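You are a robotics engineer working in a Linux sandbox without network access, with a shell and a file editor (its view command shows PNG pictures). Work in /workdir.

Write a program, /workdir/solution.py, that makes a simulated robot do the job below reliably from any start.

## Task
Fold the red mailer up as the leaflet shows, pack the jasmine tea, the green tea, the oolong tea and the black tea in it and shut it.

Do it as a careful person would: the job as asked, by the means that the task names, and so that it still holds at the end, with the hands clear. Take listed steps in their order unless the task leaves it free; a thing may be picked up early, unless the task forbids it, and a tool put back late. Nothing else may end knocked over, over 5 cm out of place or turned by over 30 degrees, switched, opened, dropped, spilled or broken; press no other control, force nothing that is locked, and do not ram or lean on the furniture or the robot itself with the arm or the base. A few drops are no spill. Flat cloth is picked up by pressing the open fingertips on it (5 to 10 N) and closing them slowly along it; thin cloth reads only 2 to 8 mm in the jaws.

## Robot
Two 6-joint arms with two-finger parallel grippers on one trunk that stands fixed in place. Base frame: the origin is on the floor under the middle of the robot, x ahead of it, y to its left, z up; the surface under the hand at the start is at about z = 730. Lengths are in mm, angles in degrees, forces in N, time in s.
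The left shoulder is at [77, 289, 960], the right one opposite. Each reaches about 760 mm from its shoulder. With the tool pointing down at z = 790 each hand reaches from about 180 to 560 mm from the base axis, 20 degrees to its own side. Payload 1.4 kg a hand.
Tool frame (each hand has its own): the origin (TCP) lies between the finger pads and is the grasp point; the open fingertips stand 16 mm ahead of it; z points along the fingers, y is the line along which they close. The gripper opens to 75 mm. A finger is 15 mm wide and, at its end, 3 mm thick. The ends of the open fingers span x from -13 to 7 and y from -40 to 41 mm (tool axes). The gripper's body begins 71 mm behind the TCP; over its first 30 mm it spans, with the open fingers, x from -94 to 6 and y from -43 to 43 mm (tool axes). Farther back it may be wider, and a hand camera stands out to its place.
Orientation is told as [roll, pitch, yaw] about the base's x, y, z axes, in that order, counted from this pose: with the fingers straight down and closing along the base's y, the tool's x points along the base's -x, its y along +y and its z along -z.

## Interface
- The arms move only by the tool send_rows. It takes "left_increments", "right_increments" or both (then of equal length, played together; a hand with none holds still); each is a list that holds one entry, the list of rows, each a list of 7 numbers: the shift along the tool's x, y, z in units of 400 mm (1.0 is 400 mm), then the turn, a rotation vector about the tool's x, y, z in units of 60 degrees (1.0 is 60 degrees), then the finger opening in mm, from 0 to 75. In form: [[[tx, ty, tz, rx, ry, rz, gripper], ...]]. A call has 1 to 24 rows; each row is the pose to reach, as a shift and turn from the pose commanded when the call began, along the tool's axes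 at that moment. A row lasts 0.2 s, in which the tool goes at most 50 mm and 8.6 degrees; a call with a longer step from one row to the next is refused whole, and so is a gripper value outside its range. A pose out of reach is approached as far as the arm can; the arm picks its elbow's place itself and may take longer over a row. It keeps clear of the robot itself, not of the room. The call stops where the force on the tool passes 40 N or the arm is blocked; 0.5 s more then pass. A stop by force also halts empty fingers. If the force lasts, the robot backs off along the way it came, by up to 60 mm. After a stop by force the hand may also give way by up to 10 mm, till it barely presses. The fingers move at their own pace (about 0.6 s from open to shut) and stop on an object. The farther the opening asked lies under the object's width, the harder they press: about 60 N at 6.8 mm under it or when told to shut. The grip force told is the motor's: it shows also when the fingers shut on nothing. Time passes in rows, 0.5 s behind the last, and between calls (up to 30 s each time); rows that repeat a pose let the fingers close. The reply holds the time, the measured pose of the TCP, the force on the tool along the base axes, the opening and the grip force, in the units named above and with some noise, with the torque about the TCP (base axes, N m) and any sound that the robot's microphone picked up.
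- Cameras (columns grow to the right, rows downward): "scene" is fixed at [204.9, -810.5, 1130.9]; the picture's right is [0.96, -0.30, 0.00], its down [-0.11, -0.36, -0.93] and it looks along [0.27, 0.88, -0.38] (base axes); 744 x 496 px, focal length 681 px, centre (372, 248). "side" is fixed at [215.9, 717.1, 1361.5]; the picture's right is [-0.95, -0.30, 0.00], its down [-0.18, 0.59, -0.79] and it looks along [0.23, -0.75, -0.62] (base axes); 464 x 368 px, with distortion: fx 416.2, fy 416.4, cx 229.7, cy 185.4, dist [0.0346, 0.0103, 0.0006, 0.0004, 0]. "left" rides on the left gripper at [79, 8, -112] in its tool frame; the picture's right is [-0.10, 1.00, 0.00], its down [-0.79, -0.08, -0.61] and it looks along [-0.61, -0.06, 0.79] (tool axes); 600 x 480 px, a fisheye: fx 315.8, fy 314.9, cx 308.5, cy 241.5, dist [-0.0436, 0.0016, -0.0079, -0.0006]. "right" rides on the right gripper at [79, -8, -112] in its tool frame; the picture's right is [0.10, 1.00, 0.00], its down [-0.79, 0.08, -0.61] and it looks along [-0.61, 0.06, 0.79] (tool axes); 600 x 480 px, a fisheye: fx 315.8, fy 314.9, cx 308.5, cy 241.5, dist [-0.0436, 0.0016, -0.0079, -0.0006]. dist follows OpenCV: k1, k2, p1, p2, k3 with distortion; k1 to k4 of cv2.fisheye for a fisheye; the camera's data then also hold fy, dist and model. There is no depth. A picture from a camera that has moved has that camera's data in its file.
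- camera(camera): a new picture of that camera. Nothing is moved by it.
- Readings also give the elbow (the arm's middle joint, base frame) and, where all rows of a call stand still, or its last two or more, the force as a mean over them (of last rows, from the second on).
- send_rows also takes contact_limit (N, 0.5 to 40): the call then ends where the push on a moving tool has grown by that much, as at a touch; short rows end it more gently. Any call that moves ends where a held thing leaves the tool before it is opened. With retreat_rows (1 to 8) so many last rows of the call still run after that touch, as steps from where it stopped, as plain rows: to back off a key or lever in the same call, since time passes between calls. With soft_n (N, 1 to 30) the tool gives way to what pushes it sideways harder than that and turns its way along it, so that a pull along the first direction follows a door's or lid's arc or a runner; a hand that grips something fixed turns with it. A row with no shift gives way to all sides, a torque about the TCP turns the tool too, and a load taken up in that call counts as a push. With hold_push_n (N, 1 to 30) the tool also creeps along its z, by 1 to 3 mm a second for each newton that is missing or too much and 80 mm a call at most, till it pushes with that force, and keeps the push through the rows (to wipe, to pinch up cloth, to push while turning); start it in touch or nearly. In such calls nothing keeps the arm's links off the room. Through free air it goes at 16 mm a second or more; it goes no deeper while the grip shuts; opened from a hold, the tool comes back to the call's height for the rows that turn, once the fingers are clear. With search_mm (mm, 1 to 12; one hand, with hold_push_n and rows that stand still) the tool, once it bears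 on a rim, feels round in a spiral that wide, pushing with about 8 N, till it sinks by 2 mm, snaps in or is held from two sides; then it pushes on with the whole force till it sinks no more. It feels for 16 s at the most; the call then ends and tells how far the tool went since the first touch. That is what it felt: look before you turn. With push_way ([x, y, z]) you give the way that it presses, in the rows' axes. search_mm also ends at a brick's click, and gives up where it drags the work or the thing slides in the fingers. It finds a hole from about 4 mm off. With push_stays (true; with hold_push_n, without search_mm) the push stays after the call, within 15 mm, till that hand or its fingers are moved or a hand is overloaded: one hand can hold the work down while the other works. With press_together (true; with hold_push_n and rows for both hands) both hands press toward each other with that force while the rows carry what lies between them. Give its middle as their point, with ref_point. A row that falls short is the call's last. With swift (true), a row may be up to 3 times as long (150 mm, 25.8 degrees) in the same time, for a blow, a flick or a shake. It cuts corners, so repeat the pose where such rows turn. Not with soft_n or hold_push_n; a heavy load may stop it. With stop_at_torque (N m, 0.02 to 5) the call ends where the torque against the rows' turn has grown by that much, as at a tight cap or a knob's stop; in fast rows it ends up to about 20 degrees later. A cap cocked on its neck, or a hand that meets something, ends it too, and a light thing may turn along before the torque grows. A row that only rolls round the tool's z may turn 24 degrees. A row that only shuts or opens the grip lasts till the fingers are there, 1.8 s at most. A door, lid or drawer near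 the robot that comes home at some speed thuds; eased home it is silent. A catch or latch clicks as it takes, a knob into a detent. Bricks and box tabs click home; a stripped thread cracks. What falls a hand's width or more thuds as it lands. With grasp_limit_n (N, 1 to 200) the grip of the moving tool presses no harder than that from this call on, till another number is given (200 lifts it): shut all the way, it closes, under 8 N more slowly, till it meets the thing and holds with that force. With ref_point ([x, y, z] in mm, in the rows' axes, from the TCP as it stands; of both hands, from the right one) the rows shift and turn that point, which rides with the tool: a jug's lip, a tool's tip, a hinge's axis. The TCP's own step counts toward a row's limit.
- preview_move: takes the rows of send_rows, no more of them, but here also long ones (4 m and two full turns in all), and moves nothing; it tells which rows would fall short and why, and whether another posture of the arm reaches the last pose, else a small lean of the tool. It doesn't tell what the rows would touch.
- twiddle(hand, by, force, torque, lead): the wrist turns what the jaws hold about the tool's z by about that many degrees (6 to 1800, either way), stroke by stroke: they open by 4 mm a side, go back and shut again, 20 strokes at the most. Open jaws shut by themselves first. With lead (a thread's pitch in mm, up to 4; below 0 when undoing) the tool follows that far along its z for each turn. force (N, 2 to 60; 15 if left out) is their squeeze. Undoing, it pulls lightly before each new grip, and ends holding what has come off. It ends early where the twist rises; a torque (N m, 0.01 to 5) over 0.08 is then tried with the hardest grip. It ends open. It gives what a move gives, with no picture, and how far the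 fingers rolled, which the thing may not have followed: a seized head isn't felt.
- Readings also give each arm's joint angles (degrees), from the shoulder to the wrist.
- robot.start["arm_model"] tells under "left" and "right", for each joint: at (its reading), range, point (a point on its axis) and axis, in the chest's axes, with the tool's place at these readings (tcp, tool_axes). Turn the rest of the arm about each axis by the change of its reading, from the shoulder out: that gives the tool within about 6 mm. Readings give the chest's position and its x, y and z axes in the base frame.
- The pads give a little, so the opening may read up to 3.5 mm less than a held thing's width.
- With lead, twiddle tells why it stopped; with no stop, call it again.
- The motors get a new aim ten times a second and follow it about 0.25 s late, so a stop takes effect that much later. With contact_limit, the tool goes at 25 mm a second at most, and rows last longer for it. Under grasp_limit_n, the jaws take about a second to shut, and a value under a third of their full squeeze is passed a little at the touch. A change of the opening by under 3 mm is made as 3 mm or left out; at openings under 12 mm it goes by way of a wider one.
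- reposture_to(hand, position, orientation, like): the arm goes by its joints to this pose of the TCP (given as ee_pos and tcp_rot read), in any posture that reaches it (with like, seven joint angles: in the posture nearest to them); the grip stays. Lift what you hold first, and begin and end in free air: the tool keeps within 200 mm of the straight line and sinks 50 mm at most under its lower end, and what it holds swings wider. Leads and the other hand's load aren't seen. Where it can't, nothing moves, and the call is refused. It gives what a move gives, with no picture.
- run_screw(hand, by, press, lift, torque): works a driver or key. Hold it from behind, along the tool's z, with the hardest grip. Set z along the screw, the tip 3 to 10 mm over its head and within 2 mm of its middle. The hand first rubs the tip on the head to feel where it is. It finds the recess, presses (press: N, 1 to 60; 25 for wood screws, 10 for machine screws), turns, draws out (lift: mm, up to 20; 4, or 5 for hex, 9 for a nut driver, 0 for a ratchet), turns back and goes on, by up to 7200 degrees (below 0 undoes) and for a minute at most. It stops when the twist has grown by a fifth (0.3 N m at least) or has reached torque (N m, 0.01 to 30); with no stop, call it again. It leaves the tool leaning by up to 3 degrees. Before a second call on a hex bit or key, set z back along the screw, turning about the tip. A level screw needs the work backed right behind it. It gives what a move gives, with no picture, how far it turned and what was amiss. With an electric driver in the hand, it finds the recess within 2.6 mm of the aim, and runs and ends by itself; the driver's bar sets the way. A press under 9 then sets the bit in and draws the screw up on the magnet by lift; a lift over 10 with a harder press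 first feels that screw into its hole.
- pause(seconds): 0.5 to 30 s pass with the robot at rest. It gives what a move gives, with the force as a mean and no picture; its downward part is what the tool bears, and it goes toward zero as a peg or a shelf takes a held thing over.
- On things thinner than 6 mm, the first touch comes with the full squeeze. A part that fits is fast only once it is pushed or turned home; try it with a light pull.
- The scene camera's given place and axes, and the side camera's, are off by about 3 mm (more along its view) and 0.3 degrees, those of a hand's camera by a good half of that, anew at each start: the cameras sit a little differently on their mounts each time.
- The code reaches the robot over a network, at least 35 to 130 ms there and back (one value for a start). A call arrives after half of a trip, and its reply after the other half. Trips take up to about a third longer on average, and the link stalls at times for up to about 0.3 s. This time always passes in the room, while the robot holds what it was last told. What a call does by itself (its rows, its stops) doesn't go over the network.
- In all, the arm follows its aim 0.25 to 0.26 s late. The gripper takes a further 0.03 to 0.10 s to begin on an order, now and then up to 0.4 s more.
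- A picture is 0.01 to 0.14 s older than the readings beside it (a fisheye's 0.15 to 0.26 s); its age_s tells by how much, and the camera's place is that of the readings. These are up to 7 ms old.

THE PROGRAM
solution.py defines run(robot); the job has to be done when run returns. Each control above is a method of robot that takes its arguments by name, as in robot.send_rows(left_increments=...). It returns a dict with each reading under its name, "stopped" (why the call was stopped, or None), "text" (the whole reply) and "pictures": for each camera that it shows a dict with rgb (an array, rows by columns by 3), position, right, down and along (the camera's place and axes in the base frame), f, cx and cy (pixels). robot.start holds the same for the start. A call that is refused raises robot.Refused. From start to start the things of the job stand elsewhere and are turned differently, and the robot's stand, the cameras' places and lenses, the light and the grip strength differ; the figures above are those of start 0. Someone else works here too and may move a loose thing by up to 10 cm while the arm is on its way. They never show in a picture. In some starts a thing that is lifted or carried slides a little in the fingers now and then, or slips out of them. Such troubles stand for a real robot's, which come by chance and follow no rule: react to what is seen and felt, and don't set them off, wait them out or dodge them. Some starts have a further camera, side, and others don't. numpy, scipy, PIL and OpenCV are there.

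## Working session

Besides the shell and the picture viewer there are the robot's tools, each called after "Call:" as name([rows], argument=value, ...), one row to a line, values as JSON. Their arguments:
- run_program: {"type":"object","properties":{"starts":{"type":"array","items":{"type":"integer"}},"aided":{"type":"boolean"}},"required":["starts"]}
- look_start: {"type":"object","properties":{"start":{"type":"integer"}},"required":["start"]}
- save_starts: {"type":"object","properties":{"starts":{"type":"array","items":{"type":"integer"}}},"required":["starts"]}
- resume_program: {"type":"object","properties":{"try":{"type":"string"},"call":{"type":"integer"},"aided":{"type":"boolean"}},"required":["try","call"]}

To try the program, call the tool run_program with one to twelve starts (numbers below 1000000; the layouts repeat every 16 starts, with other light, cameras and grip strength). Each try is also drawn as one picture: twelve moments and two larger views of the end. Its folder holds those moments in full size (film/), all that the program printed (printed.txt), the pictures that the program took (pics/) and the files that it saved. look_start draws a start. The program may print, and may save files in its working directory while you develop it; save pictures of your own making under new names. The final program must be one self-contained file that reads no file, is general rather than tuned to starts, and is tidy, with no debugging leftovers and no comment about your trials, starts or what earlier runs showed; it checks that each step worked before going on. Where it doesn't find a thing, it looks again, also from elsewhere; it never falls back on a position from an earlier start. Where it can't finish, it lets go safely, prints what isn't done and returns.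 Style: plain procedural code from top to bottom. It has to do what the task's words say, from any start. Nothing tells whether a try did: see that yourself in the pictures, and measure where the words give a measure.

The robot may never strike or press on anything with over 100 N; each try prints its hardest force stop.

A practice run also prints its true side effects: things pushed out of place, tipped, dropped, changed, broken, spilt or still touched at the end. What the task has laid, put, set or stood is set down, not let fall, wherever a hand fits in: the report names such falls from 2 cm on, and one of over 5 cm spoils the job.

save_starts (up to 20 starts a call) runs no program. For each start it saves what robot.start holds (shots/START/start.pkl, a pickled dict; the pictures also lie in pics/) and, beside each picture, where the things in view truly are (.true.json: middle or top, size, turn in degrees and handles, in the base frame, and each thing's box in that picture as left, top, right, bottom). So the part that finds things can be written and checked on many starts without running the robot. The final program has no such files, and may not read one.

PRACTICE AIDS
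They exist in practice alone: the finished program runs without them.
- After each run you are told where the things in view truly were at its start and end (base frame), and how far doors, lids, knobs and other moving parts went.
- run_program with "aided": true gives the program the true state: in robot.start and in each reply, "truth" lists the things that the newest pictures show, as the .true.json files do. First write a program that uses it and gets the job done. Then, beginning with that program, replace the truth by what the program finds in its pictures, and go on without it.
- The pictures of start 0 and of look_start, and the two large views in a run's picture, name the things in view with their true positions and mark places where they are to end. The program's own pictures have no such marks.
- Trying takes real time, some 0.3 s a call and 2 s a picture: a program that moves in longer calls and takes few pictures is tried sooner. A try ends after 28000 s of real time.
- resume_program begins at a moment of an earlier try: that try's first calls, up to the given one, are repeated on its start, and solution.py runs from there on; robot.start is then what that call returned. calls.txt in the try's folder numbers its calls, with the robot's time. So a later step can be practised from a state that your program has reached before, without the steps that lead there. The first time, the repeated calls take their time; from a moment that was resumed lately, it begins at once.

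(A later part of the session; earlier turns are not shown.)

Call:
resume_program(try="121_start40", call=775, aided=true)

```text
start 40: the program ran to its end; ended at 1197 s after 20 calls; force stops 0; side effects: present lid is still touched; present flap is still touched; picture: runs/129_start40/film.png
truly, at the start (base frame, mm): red mailer middle [325.0, 32.0, 731.0], turned -118.0 degrees; jasmine tea middle [497.0, 277.0, 740.0], turned 107.0 degrees; red mailer inside top [328.0, 30.0, 732.0], turned -118.0 degrees; green tea middle [315.0, -230.0, 740.0], turned 30.0 degrees; oolong tea middle [270.0, 315.0, 740.0], turned -53.0 degrees; black tea middle [414.0, -290.0, 740.0], turned -119.0 degrees; red mailer right back ear middle [345.0, -108.0, 731.0], turned to 0.0 degrees (shut 90.0, open 0.0); red mailer right outer wall middle [267.0, -75.0, 731.0], turned to -0.0 degrees (shut 90.0, open 0.0); red mailer right wall top middle [252.0, -103.0, 731.0], turned to 0.0 degrees (shut 90.0, open 0.0); red mailer right inner wall middle [237.0, -131.0, 731.0], turned to 0.0 degrees (shut 90.0, open 0.0); red mailer back wall middle [400.0, -8.0, 731.0], turned to -0.0 degrees (shut 90.0, open 0.0); red mailer right lid wing middle [426.0, -140.0, 731.0], turned to 0.0 degrees (shut 90.0, open 0.0); red mailer right front ear middle [197.0, -28.0, 731.0], turned to -0.0 degrees (shut 90.0, open 0.0); red mailer lid middle [474.0, -48.0, 731.0], turned to -0.0 degrees (shut 90.0, open 0.0); red mailer front wall middle [250.0, 73.0, 731.0], turned to 0.0 degrees (shut 90.0, open 0.0); red mailer left front ear middle [305.0, 172.0, 731.0], turned to -0.0 degrees (shut 90.0, open 0.0)
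truly, at the end (base frame, mm): red mailer middle [394.0, 9.0, 731.0], turned -98.0 degrees; jasmine tea middle [394.0, 40.0, 743.0], turned 81.0 degrees; red mailer inside top [398.0, 9.0, 733.0], turned -98.0 degrees; green tea middle [388.0, -23.0, 743.0], turned -100.0 degrees; oolong tea middle [400.0, 39.0, 763.0], turned -98.0 degrees; black tea middle [386.0, -23.0, 763.0], turned -99.0 degrees; red mailer tuck flap middle [428.0, 5.0, 876.0], turned to 147.4 degrees (shut 90.0, open 0.0); red mailer lid middle [445.0, 2.0, 845.0], turned to 4.9 degrees (shut 90.0, open 0.0); red mailer left lid wing middle [435.0, 85.0, 844.0], turned to 94.9 degrees (shut 90.0, open 0.0); red mailer right lid wing middle [412.0, -77.0, 844.0], turned to 89.1 degrees (shut 90.0, open 0.0); red mailer back wall middle [450.0, 2.0, 761.0], turned to 90.1 degrees (shut 90.0, open 0.0); red mailer left wall top middle [406.0, 98.0, 790.0], turned to 88.3 degrees (shut 90.0, open 0.0); red mailer right wall top middle [382.0, -79.0, 790.0], turned to 85.8 degrees (shut 90.0, open 0.0); red mailer left inner wall middle [406.0, 95.0, 761.0], turned to 91.0 degrees (shut 90.0, open 0.0); red mailer left outer wall middle [407.0, 101.0, 761.0], turned to 89.5 degrees (shut 90.0, open 0.0); red mailer front wall middle [339.0, 17.0, 760.0], turned to 90.2 degrees (shut 90.0, open 0.0)
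truly, parts that move: red mailer right back ear turns from 90 (shut) to 0 (open) degrees: 0 at the start, 0 to 0 on the way, 0 at the end; red mailer right outer wall turns from 90 (shut) to 0 (open) degrees: -0 at the start, -0 to 89.5 on the way, 89.5 at the end; red mailer right wall top turns from 90 (shut) to 0 (open) degrees: 0 at the start, 0 to 85.8 on the way, 85.8 at the end; red mailer right inner wall turns from 90 (shut) to 0 (open) degrees: 0 at the start, 0 to 93.5 on the way, 93.5 at the end; red mailer back wall turns from 90 (shut) to 0 (open) degrees: -0 at the start, -0 to 90.1 on the way, 90.1 at the end; red mailer right lid wing turns from 90 (shut) to 0 (open) degrees: 0 at the start, 0 to 89.1 on the way, 89.1 at the end; red mailer right front ear turns from 90 (shut) to 0 (open) degrees: -0 at the start, -0 to 89.5 on the way, 89.5 at the end; red mailer lid turns from 90 (shut) to 0 (open) degrees: -0 at the start, -1.3 to 4.9 on the way, 4.9 at the end
from /workdir/runs/121_start40/c775.pkl
n persist
    return step(*arguments)
  File "/workdir/core.py", line 1932, in shut
    tuck_in(h)
    ~~~~~~~^^^
  File "/workdir/core.py", line 1916, in tuck_in
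    trace('pinched', h)
    ~~~~~^^^^^^^^^^^^^^
  File "solution.py", line 7, in tr
    if tag.startswith('pinched'): look('',L,'scene'); raise ValueError
                                                      ^^^^^^^^^^^^^^^^
ValueError
```

```bash
cd /workdir; cut -c1-220 runs/129_start40/log.txt | head -14; cd runs/129_start40/pics; ls | grep png | tr '\n' ' '
```

```text
## shut left call 775 t 1172.1 real 0
  off 777 left [ 35.2  35.  -59.5  30.    9.1 -44.9] [-5.6, 0.4, -0.9] []
  sv 781 off [12.  1.] -0.7 moved 8 1 q 0.94 1s rw 102/89
aim [ 25.   0. 170.] err [-5.  3. -3.] ff [-0. -0. -1.] holder [0. 0. 0.]  T 391 9 -7  back=89 lid=1 tuck=102
 T 391 9 -7  back=89 lid=1 tuck=102
aim [ 31.  -2. 159.] err [ -6.   2. -12.] ff [-0.1 -0.  -3.4] holder [0. 0. 1.]  T 391 9 -7  back=90 lid=3 tuck=135
 T 391 9 -7  back=90 lid=3 tuck=135
aim [ 39.  -2. 156.] err [ -9.  -1. -14.] ff [-0.2 -0.  -5. ] holder [0. 0. 1.]  T 391 9 -7  back=90 lid=1 tuck=142
 T 391 9 -7  back=90 lid=1 tuck=142
aim [ 42.   0. 159.] err [-12.  -3. -18.] ff [-0.2 -0.  -5. ] holder [0. 0. 1.]  T 391 9 -7  back=90 tuck=141
 T 391 9 -7  back=90 tuck=141
rammed l [ 29.6  -2.2 141.4] g 54.2 0.1 F [-6.3, 4.9, 0.5]  T 391 9 -7  back=90 tuck=141
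pinched l [ 40.1   5.7 133.3] g 31.6 1.1 F [5.0, -3.9, -1.7]  T 394 9 -8  back=90 lid=5 tuck=148
 T 394 9 -8  back=90 lid=5 tuck=147
840_scene.png 841_side.png 842_left.png 845_left.png 847_left.png 849_left.png 851_left.png 853_left.png 854_scene.png 855_left.png 856_right.png 
```

```bash
cd /workdir; ls; cat solution.py; wc -l src/*; cat build.py final.py exp.py
```

```text
__pycache__
build.py
core.py
dev.py
dry.py
exp.py
final.py
geo.py
kin0.py
lib0.py
lib1.py
old
pics
runs
shots
solution.py
src
start0
steps.py
tmp
vis0.py
import sys; sys.path.insert(0,'/workdir')
from exp import *
import exp
_t=core.trace
def tr(tag,*a):
    _t(tag,*a)
    if tag.startswith('pinched'): look('',L,'scene'); raise ValueError
def sp(h,poses,forces,point=TIP,hold=0):
    exp.slow_push(h,poses,forces,point,hold,n=99); look('',h)
def run(robot): s.keep=0; s.mute=('top','outer','inner','wing','ear','front'); core.trace=tr; core.push=sp; part(robot,'shutleft')
   93 src/a_math.py
   96 src/b_model.py
  413 src/c_arm.py
  369 src/d_see.py
  263 src/e_job.py
  712 src/f_steps.py
   83 src/g_run.py
 2029 total
import glob
src=''.join(open(f).read() for f in sorted(glob.glob('/workdir/src/[a-z]_*.py')))
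open('/workdir/core.py','w').write(src)
"core.py -> self-contained program"
import re,sys
t=open('/workdir/core.py').read()
t=t.replace('''

def trace(*what):
    pass
''','\n',1) if False else t
t=re.sub(r'\n\n\ndef trace\(\*what\):\n    pass\n','\n',t)
t=re.sub(r'^ *trace\(.*\)\n','',t,flags=re.M)
t=t.replace('''        except Trouble as trouble:
            if not tries_left:''','''        except Trouble:
            if not tries_left:''')
head='''"""Fold the red mailer, pack the four teas in it and shut it.

The mailer is kept as a model of hinged panels, which is fitted to the pictures before and after each move. The flat
blank also serves to calibrate the arms and the cameras. STEPS, at the end, lists the job; a step that is seen or felt
to have gone wrong is taken up again from what the cameras then show.
"""
'''
open(sys.argv[1] if len(sys.argv)>1 else '/workdir/solution.py','w').write(head+t)
from dev import *
core.look=look; core.show=show; core.state=state
def slow_push(h, poses, forces, point=TIP, hold=0, n=2):
    for i in range(0,len(poses),n):
        _push(h,poses[i:i+n],forces[i:i+n],point,hold if i+n>=len(poses) else 0)
        a=s.arm[h]; o=OTHER[h]
        print('aim',apply(inv(s.box)@a.aim,point).round(),'err',(tip(h,point)-apply(inv(s.box)@a.aim,point)).round(),'ff',(a.force@s.box[:3,:3]).round(1),'holder',(tip(o)-apply(inv(s.box)@s.arm[o].aim,TIP)).round(),end=' '); state()
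_push=core.push
def slow(on=True): core.push=slow_push if on else _push
core.slow=slow
core.true_angles=true_angles; core.true_box=true_box
```

```bash
cd /workdir; cat src/e_job.py
```

```text
# ---------------------------------------------------------------- basic moves

def bend(name):
    return s.angles.get(name, 0)


def aimed(h, azimuth, tilt, spin):
    """An attitude given for the left hand, mirrored for the right."""
    return pointing(SIDE[h] * azimuth, tilt, SIDE[h] * spin)


def park(h):
    travel(h, rigid([330, SIDE[h] * 230, 1010], turn(Y, -25) @ turn(X, -SIDE[h] * 10) @ DOWN))


def grip(h, force):
    """Shut the jaws with that force, wait till they stand still, and tell their opening."""
    go(h, s.arm[h].aim, gap=[0], hold=2, grasp_limit_n=force)
    for _ in range(5):
        before = opening(h)
        call('pause', seconds=.5)
        if before - opening(h) < .5:
            break
    return opening(h)


def estimate(views, box, angles, unsure, loose):
    """The mailer's place and creases that fit the views: sought near box and, if that fits badly, far and wide."""
    fits = []
    for span in (0, 120):
        place, bent = scan_mailer(views, box, angles, {n: unsure.get(n, 3) for n in loose}, span)
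        fine = {n: min(unsure.get(n, 5), 5) for n in loose if n in unsure or bent[n] != angles.get(n, 0)}
        fits.append(fit_mailer(views, place, bent, (4, 4, 2), fine, (1, .3), (8, 6, 4, 3)))
        if fits[-1].quality > .72:
            break
    return max(fits, key=lambda fit: fit.quality - .05 * (fit is not fits[0]))


def loose_creases():
    fast = {f'{h} {n}' for h in s.latched for n in ('outer', 'inner', 'front ear', 'back ear')} | {'left top', 'right top'}
    fast |= {n for a in s.arm.values() if a.holds and a.holds[0] in PANELS for n in lineage(a.holds[0]) if 'inner' in n or 'outer' in n}
    return [n for n in NAMES[1:] if n not in fast and (len(s.latched) < 2 or n not in ('front', 'back'))]


def survey(hands, unsure=None, views=()):
    """Look, and bring the mailer's place and its creases up to date; unsure tells by how much a crease may be off."""
    fit = estimate([*views, *map(snap, (*s.fixed, *hands))], s.box, s.angles, unsure or {}, loose_creases())
    if fit.quality < .4:
        raise Trouble('the mailer does not look as it should')
    fit.moved = max(np.divide(apart(s.box, fit.box), (12, 5))) > 1
    s.box, s.angles = fit.box, fit.angles
    for h, a in s.arm.items():
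        if a.holds and a.holds[0] in PANELS and apart(s.box @ carried(a.holds[0], s.angles) @ a.holds[1], a.aim)[0] > 18:
            raise Trouble(f'the mailer has slid in the {h} hand')
    return fit


def approach(h, pose, gap, unsure=None):
    """Travel to a pose given in the mailer's frame, and look from there whether the mailer is still where it was."""
    for _ in range(3):
        travel(h, s.box @ pose, gap, hold=3)
        if not survey([h], unsure).moved:
            return
    raise Trouble('the mailer does not keep its place')


def local(M):
    return inv(s.box) @ M


def require(name, least):
    if bend(name) < least:
        raise Trouble(f'the crease of the {name} stands at only {bend(name):.0f} degrees')


def lever_pose(foot, inward, rot, roll, gap, up=0):
    """The hand with its inner fingertip on foot, rolled about that tip so that the outer finger rises."""
    side = np.sign((rot @ DOWN)[:, 1] @ inward)
    return at(np.array([*foot[:2], 2 + up]), turn(np.cross(Z, inward), roll) @ rot, (5, side * gap / 2, 16))


def wrench(h, name, foot, width, rot, rolls):
    """Crease a flat flap with one hand: a fingertip pins the card at foot and the other finger lifts the flap's edge.
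    Where that finger slips over the edge, it is dipped lower at the next stroke."""
    inward = -np.array([*PANELS[name][2], 0.])
    side = np.sign((rot @ DOWN)[:, 1] @ inward)
    foot, shift, dip, strokes = np.array([*foot, 0.]), np.zeros(3), -1.8, list(rolls)

    def pose(roll, gap, up=0):
        return lever_pose(foot + shift, inward, rot, roll, gap, up)

    approach(h, local(pose(-10, 72, 55)), 72)
    go(h, pose(0, 72, 25), hold=2)
    while strokes and dip > -7:
        for _ in range(3):
            go(h, pose(dip, 72, -1), step=8, gap=[72])
            go(h, pose(dip, 72), force=-Z * 10.3 / max(norm(rot[:2, 2]), .515), lever=(2, side * 28, 16), hold=2)
            miss = (tip(h, (5, side * 36, 16)) - foot) * [1, 1, 0]
            if abs(miss @ inward) < 3 and norm(miss) < 9:
                break
            shift -= miss * .8
            go(h, pose(0, 72, 6), force=[np.zeros(3)])
        roll = strokes[0] / 2
        path = [pose(dip, width)] * 8 + [pose(k, width) for k in np.linspace(dip, roll, int(roll / 6) + 2)[1:]]
        follow(h, path, [0], lever=(4, side * 29, 16), hold=0, grasp_limit_n=8)
        gap = opening(h)
        if gap > .55 * width:
            roll = strokes.pop(0)
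            go(h, pose(roll, gap), lever=(5, side * gap / 2, 16), hold=0)
        else:
            dip -= 1.5
        trace('top', h, (5, side * (opening(h) / 2 + 1), 16))
        go(h, pose(roll, 72, 3), gap=[72], force=np.zeros(3), hold=2)
        shift -= miss * .8
        go(h, pose(0, 72, 6), hold=0)
    go(h, pose(-10, 72, 55), hold=2)
    s.angles[name] = .6 * rolls[-1]
    survey([h], {name: 15})
    require(name, .5 * rolls[-1])


def sprung(most):
    """Where a crease comes to rest after it has been bent that far."""
    return max(0, .58 * (most - 15))


def arc(name, along, radius, keys, point=TIP):
    """Tool poses that lead a point of the tool along a panel's outer face as it turns; keys are (angle, attitude)."""
    _, p, d, _ = PANELS[name]
    spot = np.array([*p, -1.]) + np.array([*d, 0]) * radius + np.abs([d[1], d[0], 0]) * along
    poses, forces = [], []
    for (a, A), (b, B) in zip(keys, keys[1:]):
        count = int(max(abs(b - a) / 11, np.degrees(norm(rotvec(A.T @ B))) / 6)) + 1
        for t in np.arange(len(poses) > 0, count + 1) / count:
            angle = a + (b - a) * t
            C = carried(name, {**s.angles, name: angle})
            spring = max(0, angle - max(bend(name), sprung(max(k for k, _ in keys) if b < a else angle)))
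            poses.append(at(apply(C, spot), A @ unrotvec(rotvec(A.T @ B) * t), point))
            forces.append(s.box[:3, :3] @ C[:3, 2] * CREASE[name.split()[-1]] * (spring + min(spring, 15)) / radius)
    return poses, forces


def push(h, poses, forces, point=TIP, hold=0):
    """Lead a point of the tool along poses with these forces, while a hand that holds the mailer braces against them."""
    plans, other = {h: plan(h, poses, forces=forces, lever=point, hold=hold)}, s.arm[OTHER[h]]
    if other.holds:
        pushes = [(apply(M, point), force * [1, 1, 0]) for M, force in zip(poses, forces)]
        plans[OTHER[h]] = plan(OTHER[h], [other.aim] * len(poses), hold=hold, against=pushes)
    play(plans)


def lead(h, poses, forces, point=TIP):
    """Push along poses, and every few rows shift the path by what the finger has lagged. Tells the last shift."""
    shift = np.zeros(3)
    for rows in np.array_split(np.arange(len(poses)), (len(poses) + 2) // 3) + [[-1]]:
        push(h, [rigid(shift) @ poses[i] for i in rows], [forces[i] for i in rows], point, hold=1)
        lag = apply(poses[rows[-1]], point) - apply(tool(h), point)
        shift += .8 * lag
        shift *= min(1, 20 / norm(shift))
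    return shift


def overfold(h, name, along, radius, keys, point=TIP):
    """Push a panel over with a fingertip, far enough for its crease to stay upright, and let it come back."""
    poses, forces = arc(name, along, radius, keys, point)
    top = int(np.argmax(norm(forces, axis=1))) + 1
    shift = lead(h, poses[:top], forces[:top], point)
    trace('over', h, point)
    push(h, [rigid(shift * k) @ M for k, M in zip(np.linspace(.7, 0, len(poses) - top), poses[top:])], forces[top:], point)
    s.angles[name] = max(bend(name), sprung(max(k for k, _ in keys)))


def sweep(h, name, along, radius, table):
    """Bring the shut fingers behind a flap from its free edge and overfold it; the table holds (angle, *attitude)."""
    angles, attitudes = zip(*[(row[0], aimed(h, *row[1:])) for row in table])
    start = max(angles[0], min(bend(name), 80) - 20)
    k = max(1, np.searchsorted(angles[:np.argmax(angles)], start + 1))
    first = between(rigid(0, attitudes[k - 1]), rigid(0, attitudes[k]), (start - angles[k - 1]) / (angles[k] - angles[k - 1]))
    keys = [(start, first[:3, :3]), *zip(angles[k:], attitudes[k:])]
    travel(h, backed(arc(name, along, 62, keys)[0][0], 10, 10), 0)
    go(h, *(arc(name, along, r, keys)[0][0] for r in (62, radius)), step=12)
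    overfold(h, name, along, radius, keys)
    go(h, backed(s.arm[h].aim, 55, 10), force=np.zeros(3), hold=2)


def fold(h, name, along, radius, table, enough, rise=0):
    """Sweep a flap over till its crease is seen to stay at enough degrees. Its wall gives way by rise degrees meanwhile.
    A sweep that has shoved the mailer does not count."""
    parent = PANELS[name][0]
    for _ in range(3):
        before, wall = bend(name), bend(parent)
        if before < enough:
            s.angles[parent] = wall + rise
            sweep(h, name, along, radius, table)
            s.angles[parent] = wall - 12 * ('ear' in name and bend(name) > 70 and not s.latched)
            if survey([h], {name: 10, parent: 8 if 'ear' in name else 4}).moved:
                s.angles[name] = min(before, bend(name))
    require(name, enough - 6)


def mixed(first, last, t):
    return {n: first.get(n, 0) * (1 - t) + last.get(n, first.get(n, 0)) * t for n in {**first, **last}}


def clear_of_table(M, gap, height=8):
    """The tool pose M, lifted so far that the open hand keeps that height above the table."""
    balls = hand_balls(gap)
    return backed(M, up=max(0, s.table + height - (apply(M, balls[:, :3])[:, 2] - balls[:, 3]).min()))


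def take(h, name, G, angles=None, way=None, gap=30, force=40, unsure=None):
    """Bring the open jaws round a panel, along the fingers or from the given way, and grip it with its creases at angles."""
    def poses():
        M = s.box @ carried(name, {**s.angles, **(angles or {})}) @ G
        inside = clear_of_table(M, gap)
        return M, inside, backed(inside, 40) if way is None else rigid(s.box[:3, :3] @ way) @ inside

    approach(h, local(backed(poses()[2], up=15)), gap, unsure)
    M, inside, outside = poses()
    go(h, backed(outside, up=3), inside, step=10, hold=2)
    grip(h, force)
    go(h, M, hold=1)
    trace('took', h)
    if not .7 < opening(h) < 12:
        raise Trouble(f'the {h} hand has missed the {name}')
    s.angles.update(angles or {})
    s.arm[h].holds = name, G


def held_path(h, angles, box, count):
    name, G = s.arm[h].holds
    return [between(s.box, box, t) @ carried(name, mixed(s.angles, angles, t)) @ G for t in np.arange(1, count + 1) / count]


def swing(hands, angles, box=None, hold=1, down=0):
    """Bend creases to these angles, and slide the mailer to box, by the panels that the hands hold."""
    box = s.box if box is None else box
    count = int(max(sum(abs(v - bend(n)) for n, v in angles.items()) / 7, *np.divide(apart(s.box, box), (20, 4)))) + 1
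    play({h: plan(h, held_path(h, angles, box, count), forces=[-Z * down], hold=hold, lever=(0, 0, 0)) for h in hands})
    s.box = box
    s.angles.update(angles)
    trace('swung', hands[0])


def anchor(h, force=9):
    """Press the side that the hand holds down on the table."""
    go(h, s.arm[h].aim, force=-Z * force, lever=(2, 0, 42), hold=2)


def let_go(h, gap=30, back=45, up=10):
    """Stop pushing, open the jaws and draw them back."""
    a = s.arm[h]
    a.holds = None
    if a.force.any():
        go(h, a.aim, force=np.zeros(3), hold=1)
    go(h, a.aim, gap=[gap], hold=0)
    go(h, backed(a.aim, back, up), step=15, hold=1)


def trace(*what):
    pass
```

```bash
cd /workdir; sed -n 1,380p src/f_steps.py
```

```text
# ---------------------------------------------------------------- finding things

def find_and_calibrate():
    """Find the flat blank, and learn from pictures of it how the arms and the cameras truly stand."""
    s.sightings = []
    for a in s.arm.values():
        a.true, a.mount, a.aim = a.read, a.told_mount, forward(a.read, a.aim_q)[0]
    s.box, _ = find_blank([snap(c, s.robot.start['pictures'][c]) for c in s.fixed])
    for h in HANDS:
        park(h)
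    views = [snap(c) for c in s.fixed]
    box, share = find_blank(views)
    trace(f'blank {share:.2f}')
    if share < .3:
        box, share = find_blank(views + [snap(h) for h in HANDS])
    if share < .2:
        raise Trouble('the mailer is not to be seen')
    s.box = fit_mailer(views, box, {}, (10, 10, 4), {}, (3, .3), (12, 8, 6, 6)).box
    for c in s.fixed:
        sight(c)
    middle = apply(s.box, [50, 0, 0])
    shift = np.clip((middle - [440, 0, 0]) * [.6, .6, 0], [-35, -70, 0], [25, 70, 0])
    for h in HANDS:
        for x, y, z, yaw, pitch, lean in ((430, 150, 860, -10, 15, 40), (440, 60, 830, 10, 20, 0), (400, -20, 820, 45, 40, 5),
                                          (330, 60, 830, 95, 5, 0), (430, 70, 810, 90, 42, -5), (450, 140, 810, 30, 0, 25)):
            poses = [at(shift * k + [x, SIDE[h] * y, z], attitude(h, yaw, pitch, lean), frame=np.eye(4)) for k in (1, .5, 0)]
            travel(h, max(poses, key=lambda M: min(ease(h, [M]), 10)), 60, hold=3)
            if sight(h) and len(s.sightings) % 2 == 0:
                calibrate()
        park(h)
    worst = calibrate()
    trace(f'calibrated {len(s.sightings)} {worst:.1f} {s.box[:3, 3]} {heading(s.box):.1f}')
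    box = s.box
    survey(())
    if min(sum(seen[0] == h for seen in s.sightings) for h in HANDS) < 4 or max(np.divide(apart(box, s.box), (4, 1.5))) > 1:
        raise Trouble('the calibration has failed')
    s.box, s.calibrated = box, True


def find_teas():
    """Find the teas that are not yet packed; for one that is not seen well, look from elsewhere too."""
    names, views = [n for n in TEA_TINT if n not in dict(s.packed)], [snap(c) for c in s.fixed]
    for x, y, z, pitch, sure in ((335, 300, 920, 3, .56), (290, 390, 900, 0, .52), (450, 200, 940, 10, .3)):
        for h in HANDS:
            travel(h, rigid([x, SIDE[h] * y, z], turn(Y, -pitch) @ DOWN), 75, hold=3)
        views += [snap(h) for h in HANDS]
        for name in names[:]:
            place, quality = find_tea(name, views, (455, 0, s.table), (235 if sure > .5 else 280, 520))
            trace(f'{name} {place[:2, 3]} {heading(place):.0f} {quality:.2f}')
            if quality > sure:
                s.teas[name] = place
                names.remove(name)
        if not names:
            break
    for h in HANDS:
        park(h)
    if names:
        raise Trouble(f'the {names[0]} is not to be seen')


# ---------------------------------------------------------------- the teas

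def tea_grasp(yaw, pitch, lean, height):
    """The tool across a tea's width, in the tea's frame."""
    return at([0, 0, height], turn(Z, yaw) @ turn(Y, -pitch) @ turn(X, lean), frame=np.eye(4))


def crowding(name, place):
    """How unwelcome a place is for a tea because of the other teas."""
    return sum(max(0, 100 - norm((place - M)[:2, 3])) / 3 for n, M in s.teas.items() if n != name)


def plan_tea(name, goals, pitches):
    """The hand, grasp and goal that serve best to move a tea; goals are (place, how unwelcome)."""
    place, best = s.teas[name], (-99,)
    for h, yaw, pitch, lean in product(HANDS, (90, -90), pitches, (0, 6, -6, 12, -12, 20, -20)):
        unhandy = abs(pitch - pitches[0]) / 15 + (lean / 7) ** 2 + 2 * (SIDE[h] * place[1, 3] < 0) + 9 * s.missed.count((name, h, pitch))
        if 14 - unhandy > best[0]:
            G, level = (tea_grasp(yaw, pitch, k, 6 + abs(lean) / 3.5) for k in (lean, 0))
            pick = min(ease(h, [place @ G, backed(place @ G, 35, 25)], 72, name), 14)
            for goal, unwelcome in goals:
                if pick - unhandy - unwelcome > best[0]:
                    goal = goal @ rigid(0, turn(Z, -yaw))
                    score = min(pick, ease(h, [goal @ level, backed(goal @ level, 30)], 56, name)) - unhandy - unwelcome
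                    best = max(best, (score, h, pitch, G, level, goal), key=lambda b: b[0])
    trace(f'plan {name} {best[0]:.0f} {best[1:3]}')
    return best


def in_box(place):
    return bool(s.latched) and (np.abs(local(place)[:2, 3]) < (56, 88)).all()


def over_box():
    """The tool pose from which a hand's camera sees the whole floor of the box."""
    return at([-12, 0, 170], turn(Y, -15))


def see_tea(h, name, near, span):
    """Bring a tea's place up to date from a hand's camera; tells how far and by what angle it lies from near."""
    place, quality = find_tea(name, [snap(h)], near[:3, 3], (span, span))
    trace(f'close {name} {place[:2, 3]} {heading(place):.0f} {quality:.2f} {apart(place, near)[0]:.0f}')
    if quality < (.45 if in_box(near) else .3):
        s.teas.pop(name, None)
        raise Trouble(f'the {name} is not where it was')
    s.teas[name] = place @ rigid(0, turn(Z, 180 * (abs(wrap(heading(place) - heading(near))) > 90)))
    return apart(s.teas[name], near)


def move_tea(name, goals, pitches=(15, 0, 30, 42), height=35):
    """Pick a tea up and set it down on the best of the goals, whose x axes give the way of its long side."""
    for _ in range(4):
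        score, *choice = plan_tea(name, goals, pitches)
        if score < -6:
            raise Trouble(f'the {name} is out of reach')
        h, pitch, G, level, goal = choice
        gap, lift = (58, 70) if in_box(s.teas[name]) else (72 - .6 * apart(G, level)[1], 40)
        park(OTHER[h])
        travel(h, backed(s.teas[name] @ G, 35, lift - 15), gap, hold=3)
        if max(np.divide(see_tea(h, name, s.teas[name], 130), (20, 15))) < 1:
            break
    a, place = s.arm[h], s.teas[name]
    s.missed.append((name, h, pitch))
    go(h, backed(place @ G, 20, lift - 25), backed(place @ G, 3, 8), place @ G, step=10, hold=2)
    trace('round', h)
    if not 38 < grip(h, 10) < 52:
        raise Trouble(f'the {h} hand has missed the {name}')
    trace('tea', h)
    a.holds, s.missed = (name, level), []
    del s.teas[name]
    go(h, backed(a.aim, lift / 8, lift), step=15)
    M = goal @ level
    if in_box(goal):
        seat = local(goal)
        approach(h, local(backed(M, height / 3, height)), a.gap)
        goal = s.box @ seat
        M = goal @ level
    travel(h, backed(M, height / 3, height), hold=3)
    trace('above', h)
    go(h, backed(M, 3, height / 3), backed(M, up=8), step=10, hold=1)
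    go(h, backed(M, up=-1), step=3, hold=2)
    trace('down', h)
    a.holds, s.teas[name] = None, goal
    go(h, a.aim, gap=[54], hold=0)
    go(h, backed(a.aim, 6, height / 2), backed(a.aim, height / 3, height), step=15, hold=3)
    if in_box(goal):
        travel(h, over_box(), 75, hold=3)
    see_tea(h, name, goal, 30)


def station(y, heading, x=405):
    return on_table(x, y, heading)


def work_room():
    """A map, 4 mm to the pixel, of how far each spot of the table is from where the mailer and the hands will go."""
    mask = np.ones((240, 360), np.uint8)
    blank = [panel[3] for panel in PANELS.values()]
    left, right, wing, walls = ([(u0, v0), (u1, v0), (u1, v1), (u0, v1)] for u0, u1, v0, v1 in (
        (-30, 40, 200, 248), (-30, 40, -248, -200), (150, 225, 130, 215), (-115, 130, -190, 190)))
    first, second = station(40, 6, s.work_x), station(45, 22, s.work_x)
    uses = [(dragged(first, t), blank + [left if s.first == L else right]) for t in np.linspace(0, 1, 15)] + [(first, [left, right]), (second, blank + [wing])]
    for box, shapes in uses + [(station(*p), [walls]) for p in ((35, 10), (-10, 20), (35, -13), (-25, 14))]:
        for shape in shapes:
            points = apply(box, np.c_[shape, np.zeros(len(shape))])
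            cv2.fillPoly(mask, [np.int32((points[:, 1::-1] + [720, 0]) * 4)], 0, shift=4)
    return cv2.distanceTransform(mask, cv2.DIST_L2, 5) * 4


def tea_outline(place):
    return apply(place, [(x, y, 0) for x in (-23, 0, 23) for y in (-35, 0, 35)])


def make_room():
    """Move the teas that lie where the folding needs room a little aside."""
    find_teas()
    blank = apply(s.box, RIM_POINT)
    s.far = max(640, blank[:, 0].max() + 10)
    s.work_x = np.clip(s.far - 285, 355, 372)
    teas, s.teas = s.teas, {}
    s.first = max(HANDS, key=lambda side: min(plan_lift(side)[0], plan_drag(side, station(40, 6, s.work_x))[0] / 4) + 3 * SIDE[side])
    s.teas = teas
    known = np.vstack([blank] + [tea_outline(place) for place in s.teas.values()])
    low, high = known.min(0), known.max(0)
    free = work_room()

    def clearance(place):
        i = np.clip((tea_outline(place)[:, :2] + [0, 720]) / 4 + .5, 0, [239, 359]).astype(int)
        return free[i[:, 0], i[:, 1]].min()

    for name in sorted(s.teas, key=lambda n: clearance(s.teas[n])):
        place = s.teas[name]
        if clearance(place) < 8:
            goals = []
            for x in np.arange(max(low[0] + 40, 270), high[0] - 30, 15):
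                for y in np.arange(low[1] + 14, 480, 15):
                    goal = on_table(x, y, np.degrees(np.arctan2(y - 300, x - 60)) * (y > 0))
                    goals.append((goal, norm((goal - place)[:2, 3]) / 100 + max(0, 20 - clearance(goal @ rigid(0, turn(Z, 90)))) / 2 + crowding(name, goal)))
            goals = sorted(goals, key=lambda g: g[1])[:40:4]
            move_tea(name, [(goal, unwelcome - goals[0][1]) for goal, unwelcome in goals])


# ---------------------------------------------------------------- the folding

def handles(h):
    """The grasps by which a hand can hold the mailer at its own side, the usual one first."""
    if h in s.latched:
        return [('floor', at([0, SIDE[h] * 89, 35], turn(Y, -pitch), frame=np.eye(4))) for pitch in (35, 15, 0)]
    return [(h + ' inner', grasp(h + ' inner', -10, 30, slant)) for slant in (25, 8, -8)]


def handy(h, handle, box):
    """How well a hand can take such a grasp, or leave it, with the mailer at box."""
    M = box @ carried(handle[0], s.angles) @ handle[1]
    return min(16, ease(h, [M, backed(M, 40, 3)]))


def seize(h, name, G):
    take(h, name, G, force=20 if h in s.latched else 40, unsure={} if h in s.latched else {name: 6})
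    if h not in s.latched and bend(h + ' outer') > 10:
        swing([h], {h + ' outer': 0, name: 58})


def slide(h, goal):
    if max(np.divide(apart(s.box, goal), (12, 4))) > 1:
        if not s.arm[OTHER[h]].holds:
            park(OTHER[h])
        swing([h], {}, goal, down=2)


def hold(h, place):
    """The hand takes its own side of the mailer, the other lets go, and the mailer is slid to place and pressed down.
    Where the hand cannot get at its side, the mailer is first brought to a better place."""
    other, usual = OTHER[h], handles(h)[0]
    if not s.arm[h].holds:
        held = s.arm[other].holds
        if held and held[0].endswith('inner'):
            slide(other, max((between(s.box, place, t) for t in (0, .25, .5, .75, 1)),
                             key=lambda box: min(handy(h, usual, box), handy(other, held, box))))
            anchor(other)
        elif not held and handy(h, usual, s.box) < 5:
            k, handle = max(((k, handle) for k in HANDS for handle in handles(k) if k in s.latched or bend(k + ' top') < 20),
                            key=lambda choice: handy(*choice, s.box), default=(h, usual))
            seize(k, *handle)
            slide(k, station(15, 0, 415))
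            let_go(k)
        seize(h, *usual)
    if s.arm[other].holds:
        let_go(other)
    slide(h, place)
    anchor(h)


def plan_lift(side):
    """The hand and attitude that serve best to give the flat inner wall of a side its first bend."""
    g, options = SIDE[side], []
    for h in HANDS:
        for yaw, u in product((0, 180), (0, 20)):
            for pitch in (25, 17, 33, 10, 41):
                rot = turn(Z, yaw) @ turn(Y, -pitch)
                poses = [lever_pose((u, g * 151), -g * Y, rot, *k) for k in ((0, 72), (-10, 72, 55), (23, 56), (46, 44))]
                poses.append(rigid(-40 * X) @ poses[0])  # where the command lies while the fingertip presses
                options.append((min(ease(h, poses, 72), 14) - abs(pitch - 25) / 8 - abs(u) / 8 - 2 * (h != side), h, rot, u))
    return max(options, key=lambda o: o[0])


def dragged(goal, t):
    """The mailer's place part way to goal; a wide turn is made mostly before it comes near the robot."""
    shifted = between(s.box, goal, t ** 2 if apart(s.box, goal)[1] > 75 else t)
    return rigid(shifted[:3, 3], between(s.box, goal, t)[:3, :3])


def plan_drag(side, goal):
    """The hand and grasp that bring the mailer farthest toward goal by a side's inner wall, and how far that is."""
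    g, name = SIDE[side], side + ' inner'
    grasps = [(h, grasp(name, 0, 27, slant * toe, toe), abs(slant - 22) / 8 + 3 * (h != side))
              for h in HANDS for toe in (1, -1) for slant in (25, 12, 38, 0)]

    def holding(h, G, t, angle, gap=5):
        M = dragged(goal, t) @ carried(name, {name: angle}) @ G
        return ease(h, [M] if gap == 5 else [backed(rigid(dragged(goal, t)[:3, 1] * g * 36 * (angle < 50)) @ M, 40 * (angle > 50), 20)], gap)

    options = []
    for h, G, unhandy in grasps:
        least, way = holding(h, G, 0, 48 if bend(name) < 45 else 68, 36), 0
        for t in np.linspace(0, 1, 11):
            here = min(least, holding(h, G, t, 80))
            if here < 6:
                break
            least, way = here, t
        curl = 0 if side in s.curled else np.clip(max(holding(h, G, t, 135) for t in (0, way)), 0, 14)
        options.append((way * 30 + min(least, 14) + curl - unhandy, h, G, way))
    score, h, G, way = max(options, key=lambda o: o[0])
    if way < 1:
        way = max((min(10, holding(h, G, t, 58, 30), max(min(holding(k, K, t, 68, 36), holding(k, K, min(t + .3, 1), 80))
                                                         for k, K, _ in grasps)), t) for t in np.arange(0, way + .01, .1))[1]
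    curl = max((min(holding(h, G, t, 135), 14), t) for t in (0, way))
    return score, h, G, way, None if curl[0] < 5 or side in s.curled else curl[1]


def free_hand(h):
    if s.arm[h].holds:
        let_go(h)
    if not s.arm[OTHER[h]].holds:
        park(OTHER[h])


def curl_side(side):
    """Bend the inner wall of a side up, bring the mailer to the middle by it and crease it well."""
    g, name = SIDE[side], side + ' inner'
    goal = station(40, 6, s.work_x)
    if bend(name) < 23:
        score, h, rot, u = plan_lift(side)
        trace(f'lift {side} {h} {score:.0f} {u} {rot[:, 2]}')
        free_hand(h)
        wrench(h, name, (u, g * 151), 62, rot, (46, 46))
    for _ in range(4):
        score, h, G, way, curl = plan_drag(side, goal)
        trace(f'take {side} {h} {score:.0f} {way:.1f} {curl}')
        free_hand(h)
        if bend(name) < 45:
            take(h, name, G, {name: 48}, (0, g * 36, 0), 36)
        else:
            take(h, name, G, {name: bend(name) + 10}, gap=40)
        if s.arm[OTHER[h]].holds:
            let_go(OTHER[h])
            park(OTHER[h])
        swing([h], {name: 80}, hold=0)
        for t, place in [(t, dragged(goal, t)) for t in np.linspace(0, way, int(apart(s.box, goal)[1] / 30) + 2)]:
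            if t:
                swing([h], {}, place)
            if curl is not None and t >= curl:
                swing([h], {side + ' top': 55})
                swing([h], {side + ' top': 0}, hold=0)
                s.curled.add(side)
                curl = None
        swing([h], {name: 58})
        if way < 1 or h != side:
            let_go(h)
            s.angles[name] = 58 if side in s.curled else 38
        survey(HANDS, {name: 10})
        if way == 1 and side in s.curled:
            return
    raise Trouble('the mailer could not be brought to the middle')


def raise_back():
    """Crease the left wing, and by it crank the back wall far over."""
    wing, G = 'left wing', grasp('left wing', 182, 25, -11)
    if bend('back') > 55:
        return
    hold(R, station(45, 22, s.work_x))
    if bend('back') < 12:
        if bend(wing) < 21:
            rots = [turn(Y, -pitch) for pitch in (32, 38, 44)]
            rot = max(rots, key=lambda r: min(ease(L, [lever_pose((180, 75), -Y, r, *k) for k in ((0, 72), (42, 44))], 72), 5))
            wrench(L, wing, (180, 75), 57, rot, (42, 42))
        take(L, wing, G, {wing: 48}, (0, 36, 0) if bend(wing) < 40 else None, 36, 50)
        swing([L], {'back': 30, wing: 30})
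    else:
        take(L, wing, G, {wing: max(bend(wing), 15)}, None, 46, 50, {'back': 6, wing: 6})
    swing([L], {'back': 70, wing: 5})
    swing(HANDS, {}, station(-25, 16, 438))
    anchor(R)
    swing([L], {'back': 110, wing: -7})
    swing([L], {'back': 147, wing: -16})
    swing([L], {'back': 76, wing: -4})
    let_go(L, back=60)
    s.angles.update({'back': 66, wing: 0})
    survey([L], {'back': 10, 'lid': 4, wing: 8})
    require('back', 55)


def raise_front():
    """Crease the front wall, push it over, and press it down hard enough for it to stand upright."""
    hold(R, station(35, 10, 416))
    if bend('front') < 17:
        wrench(L, 'front', (-50, 50), 64, attitude(L, 90, 25), (24, 34, 34))
```

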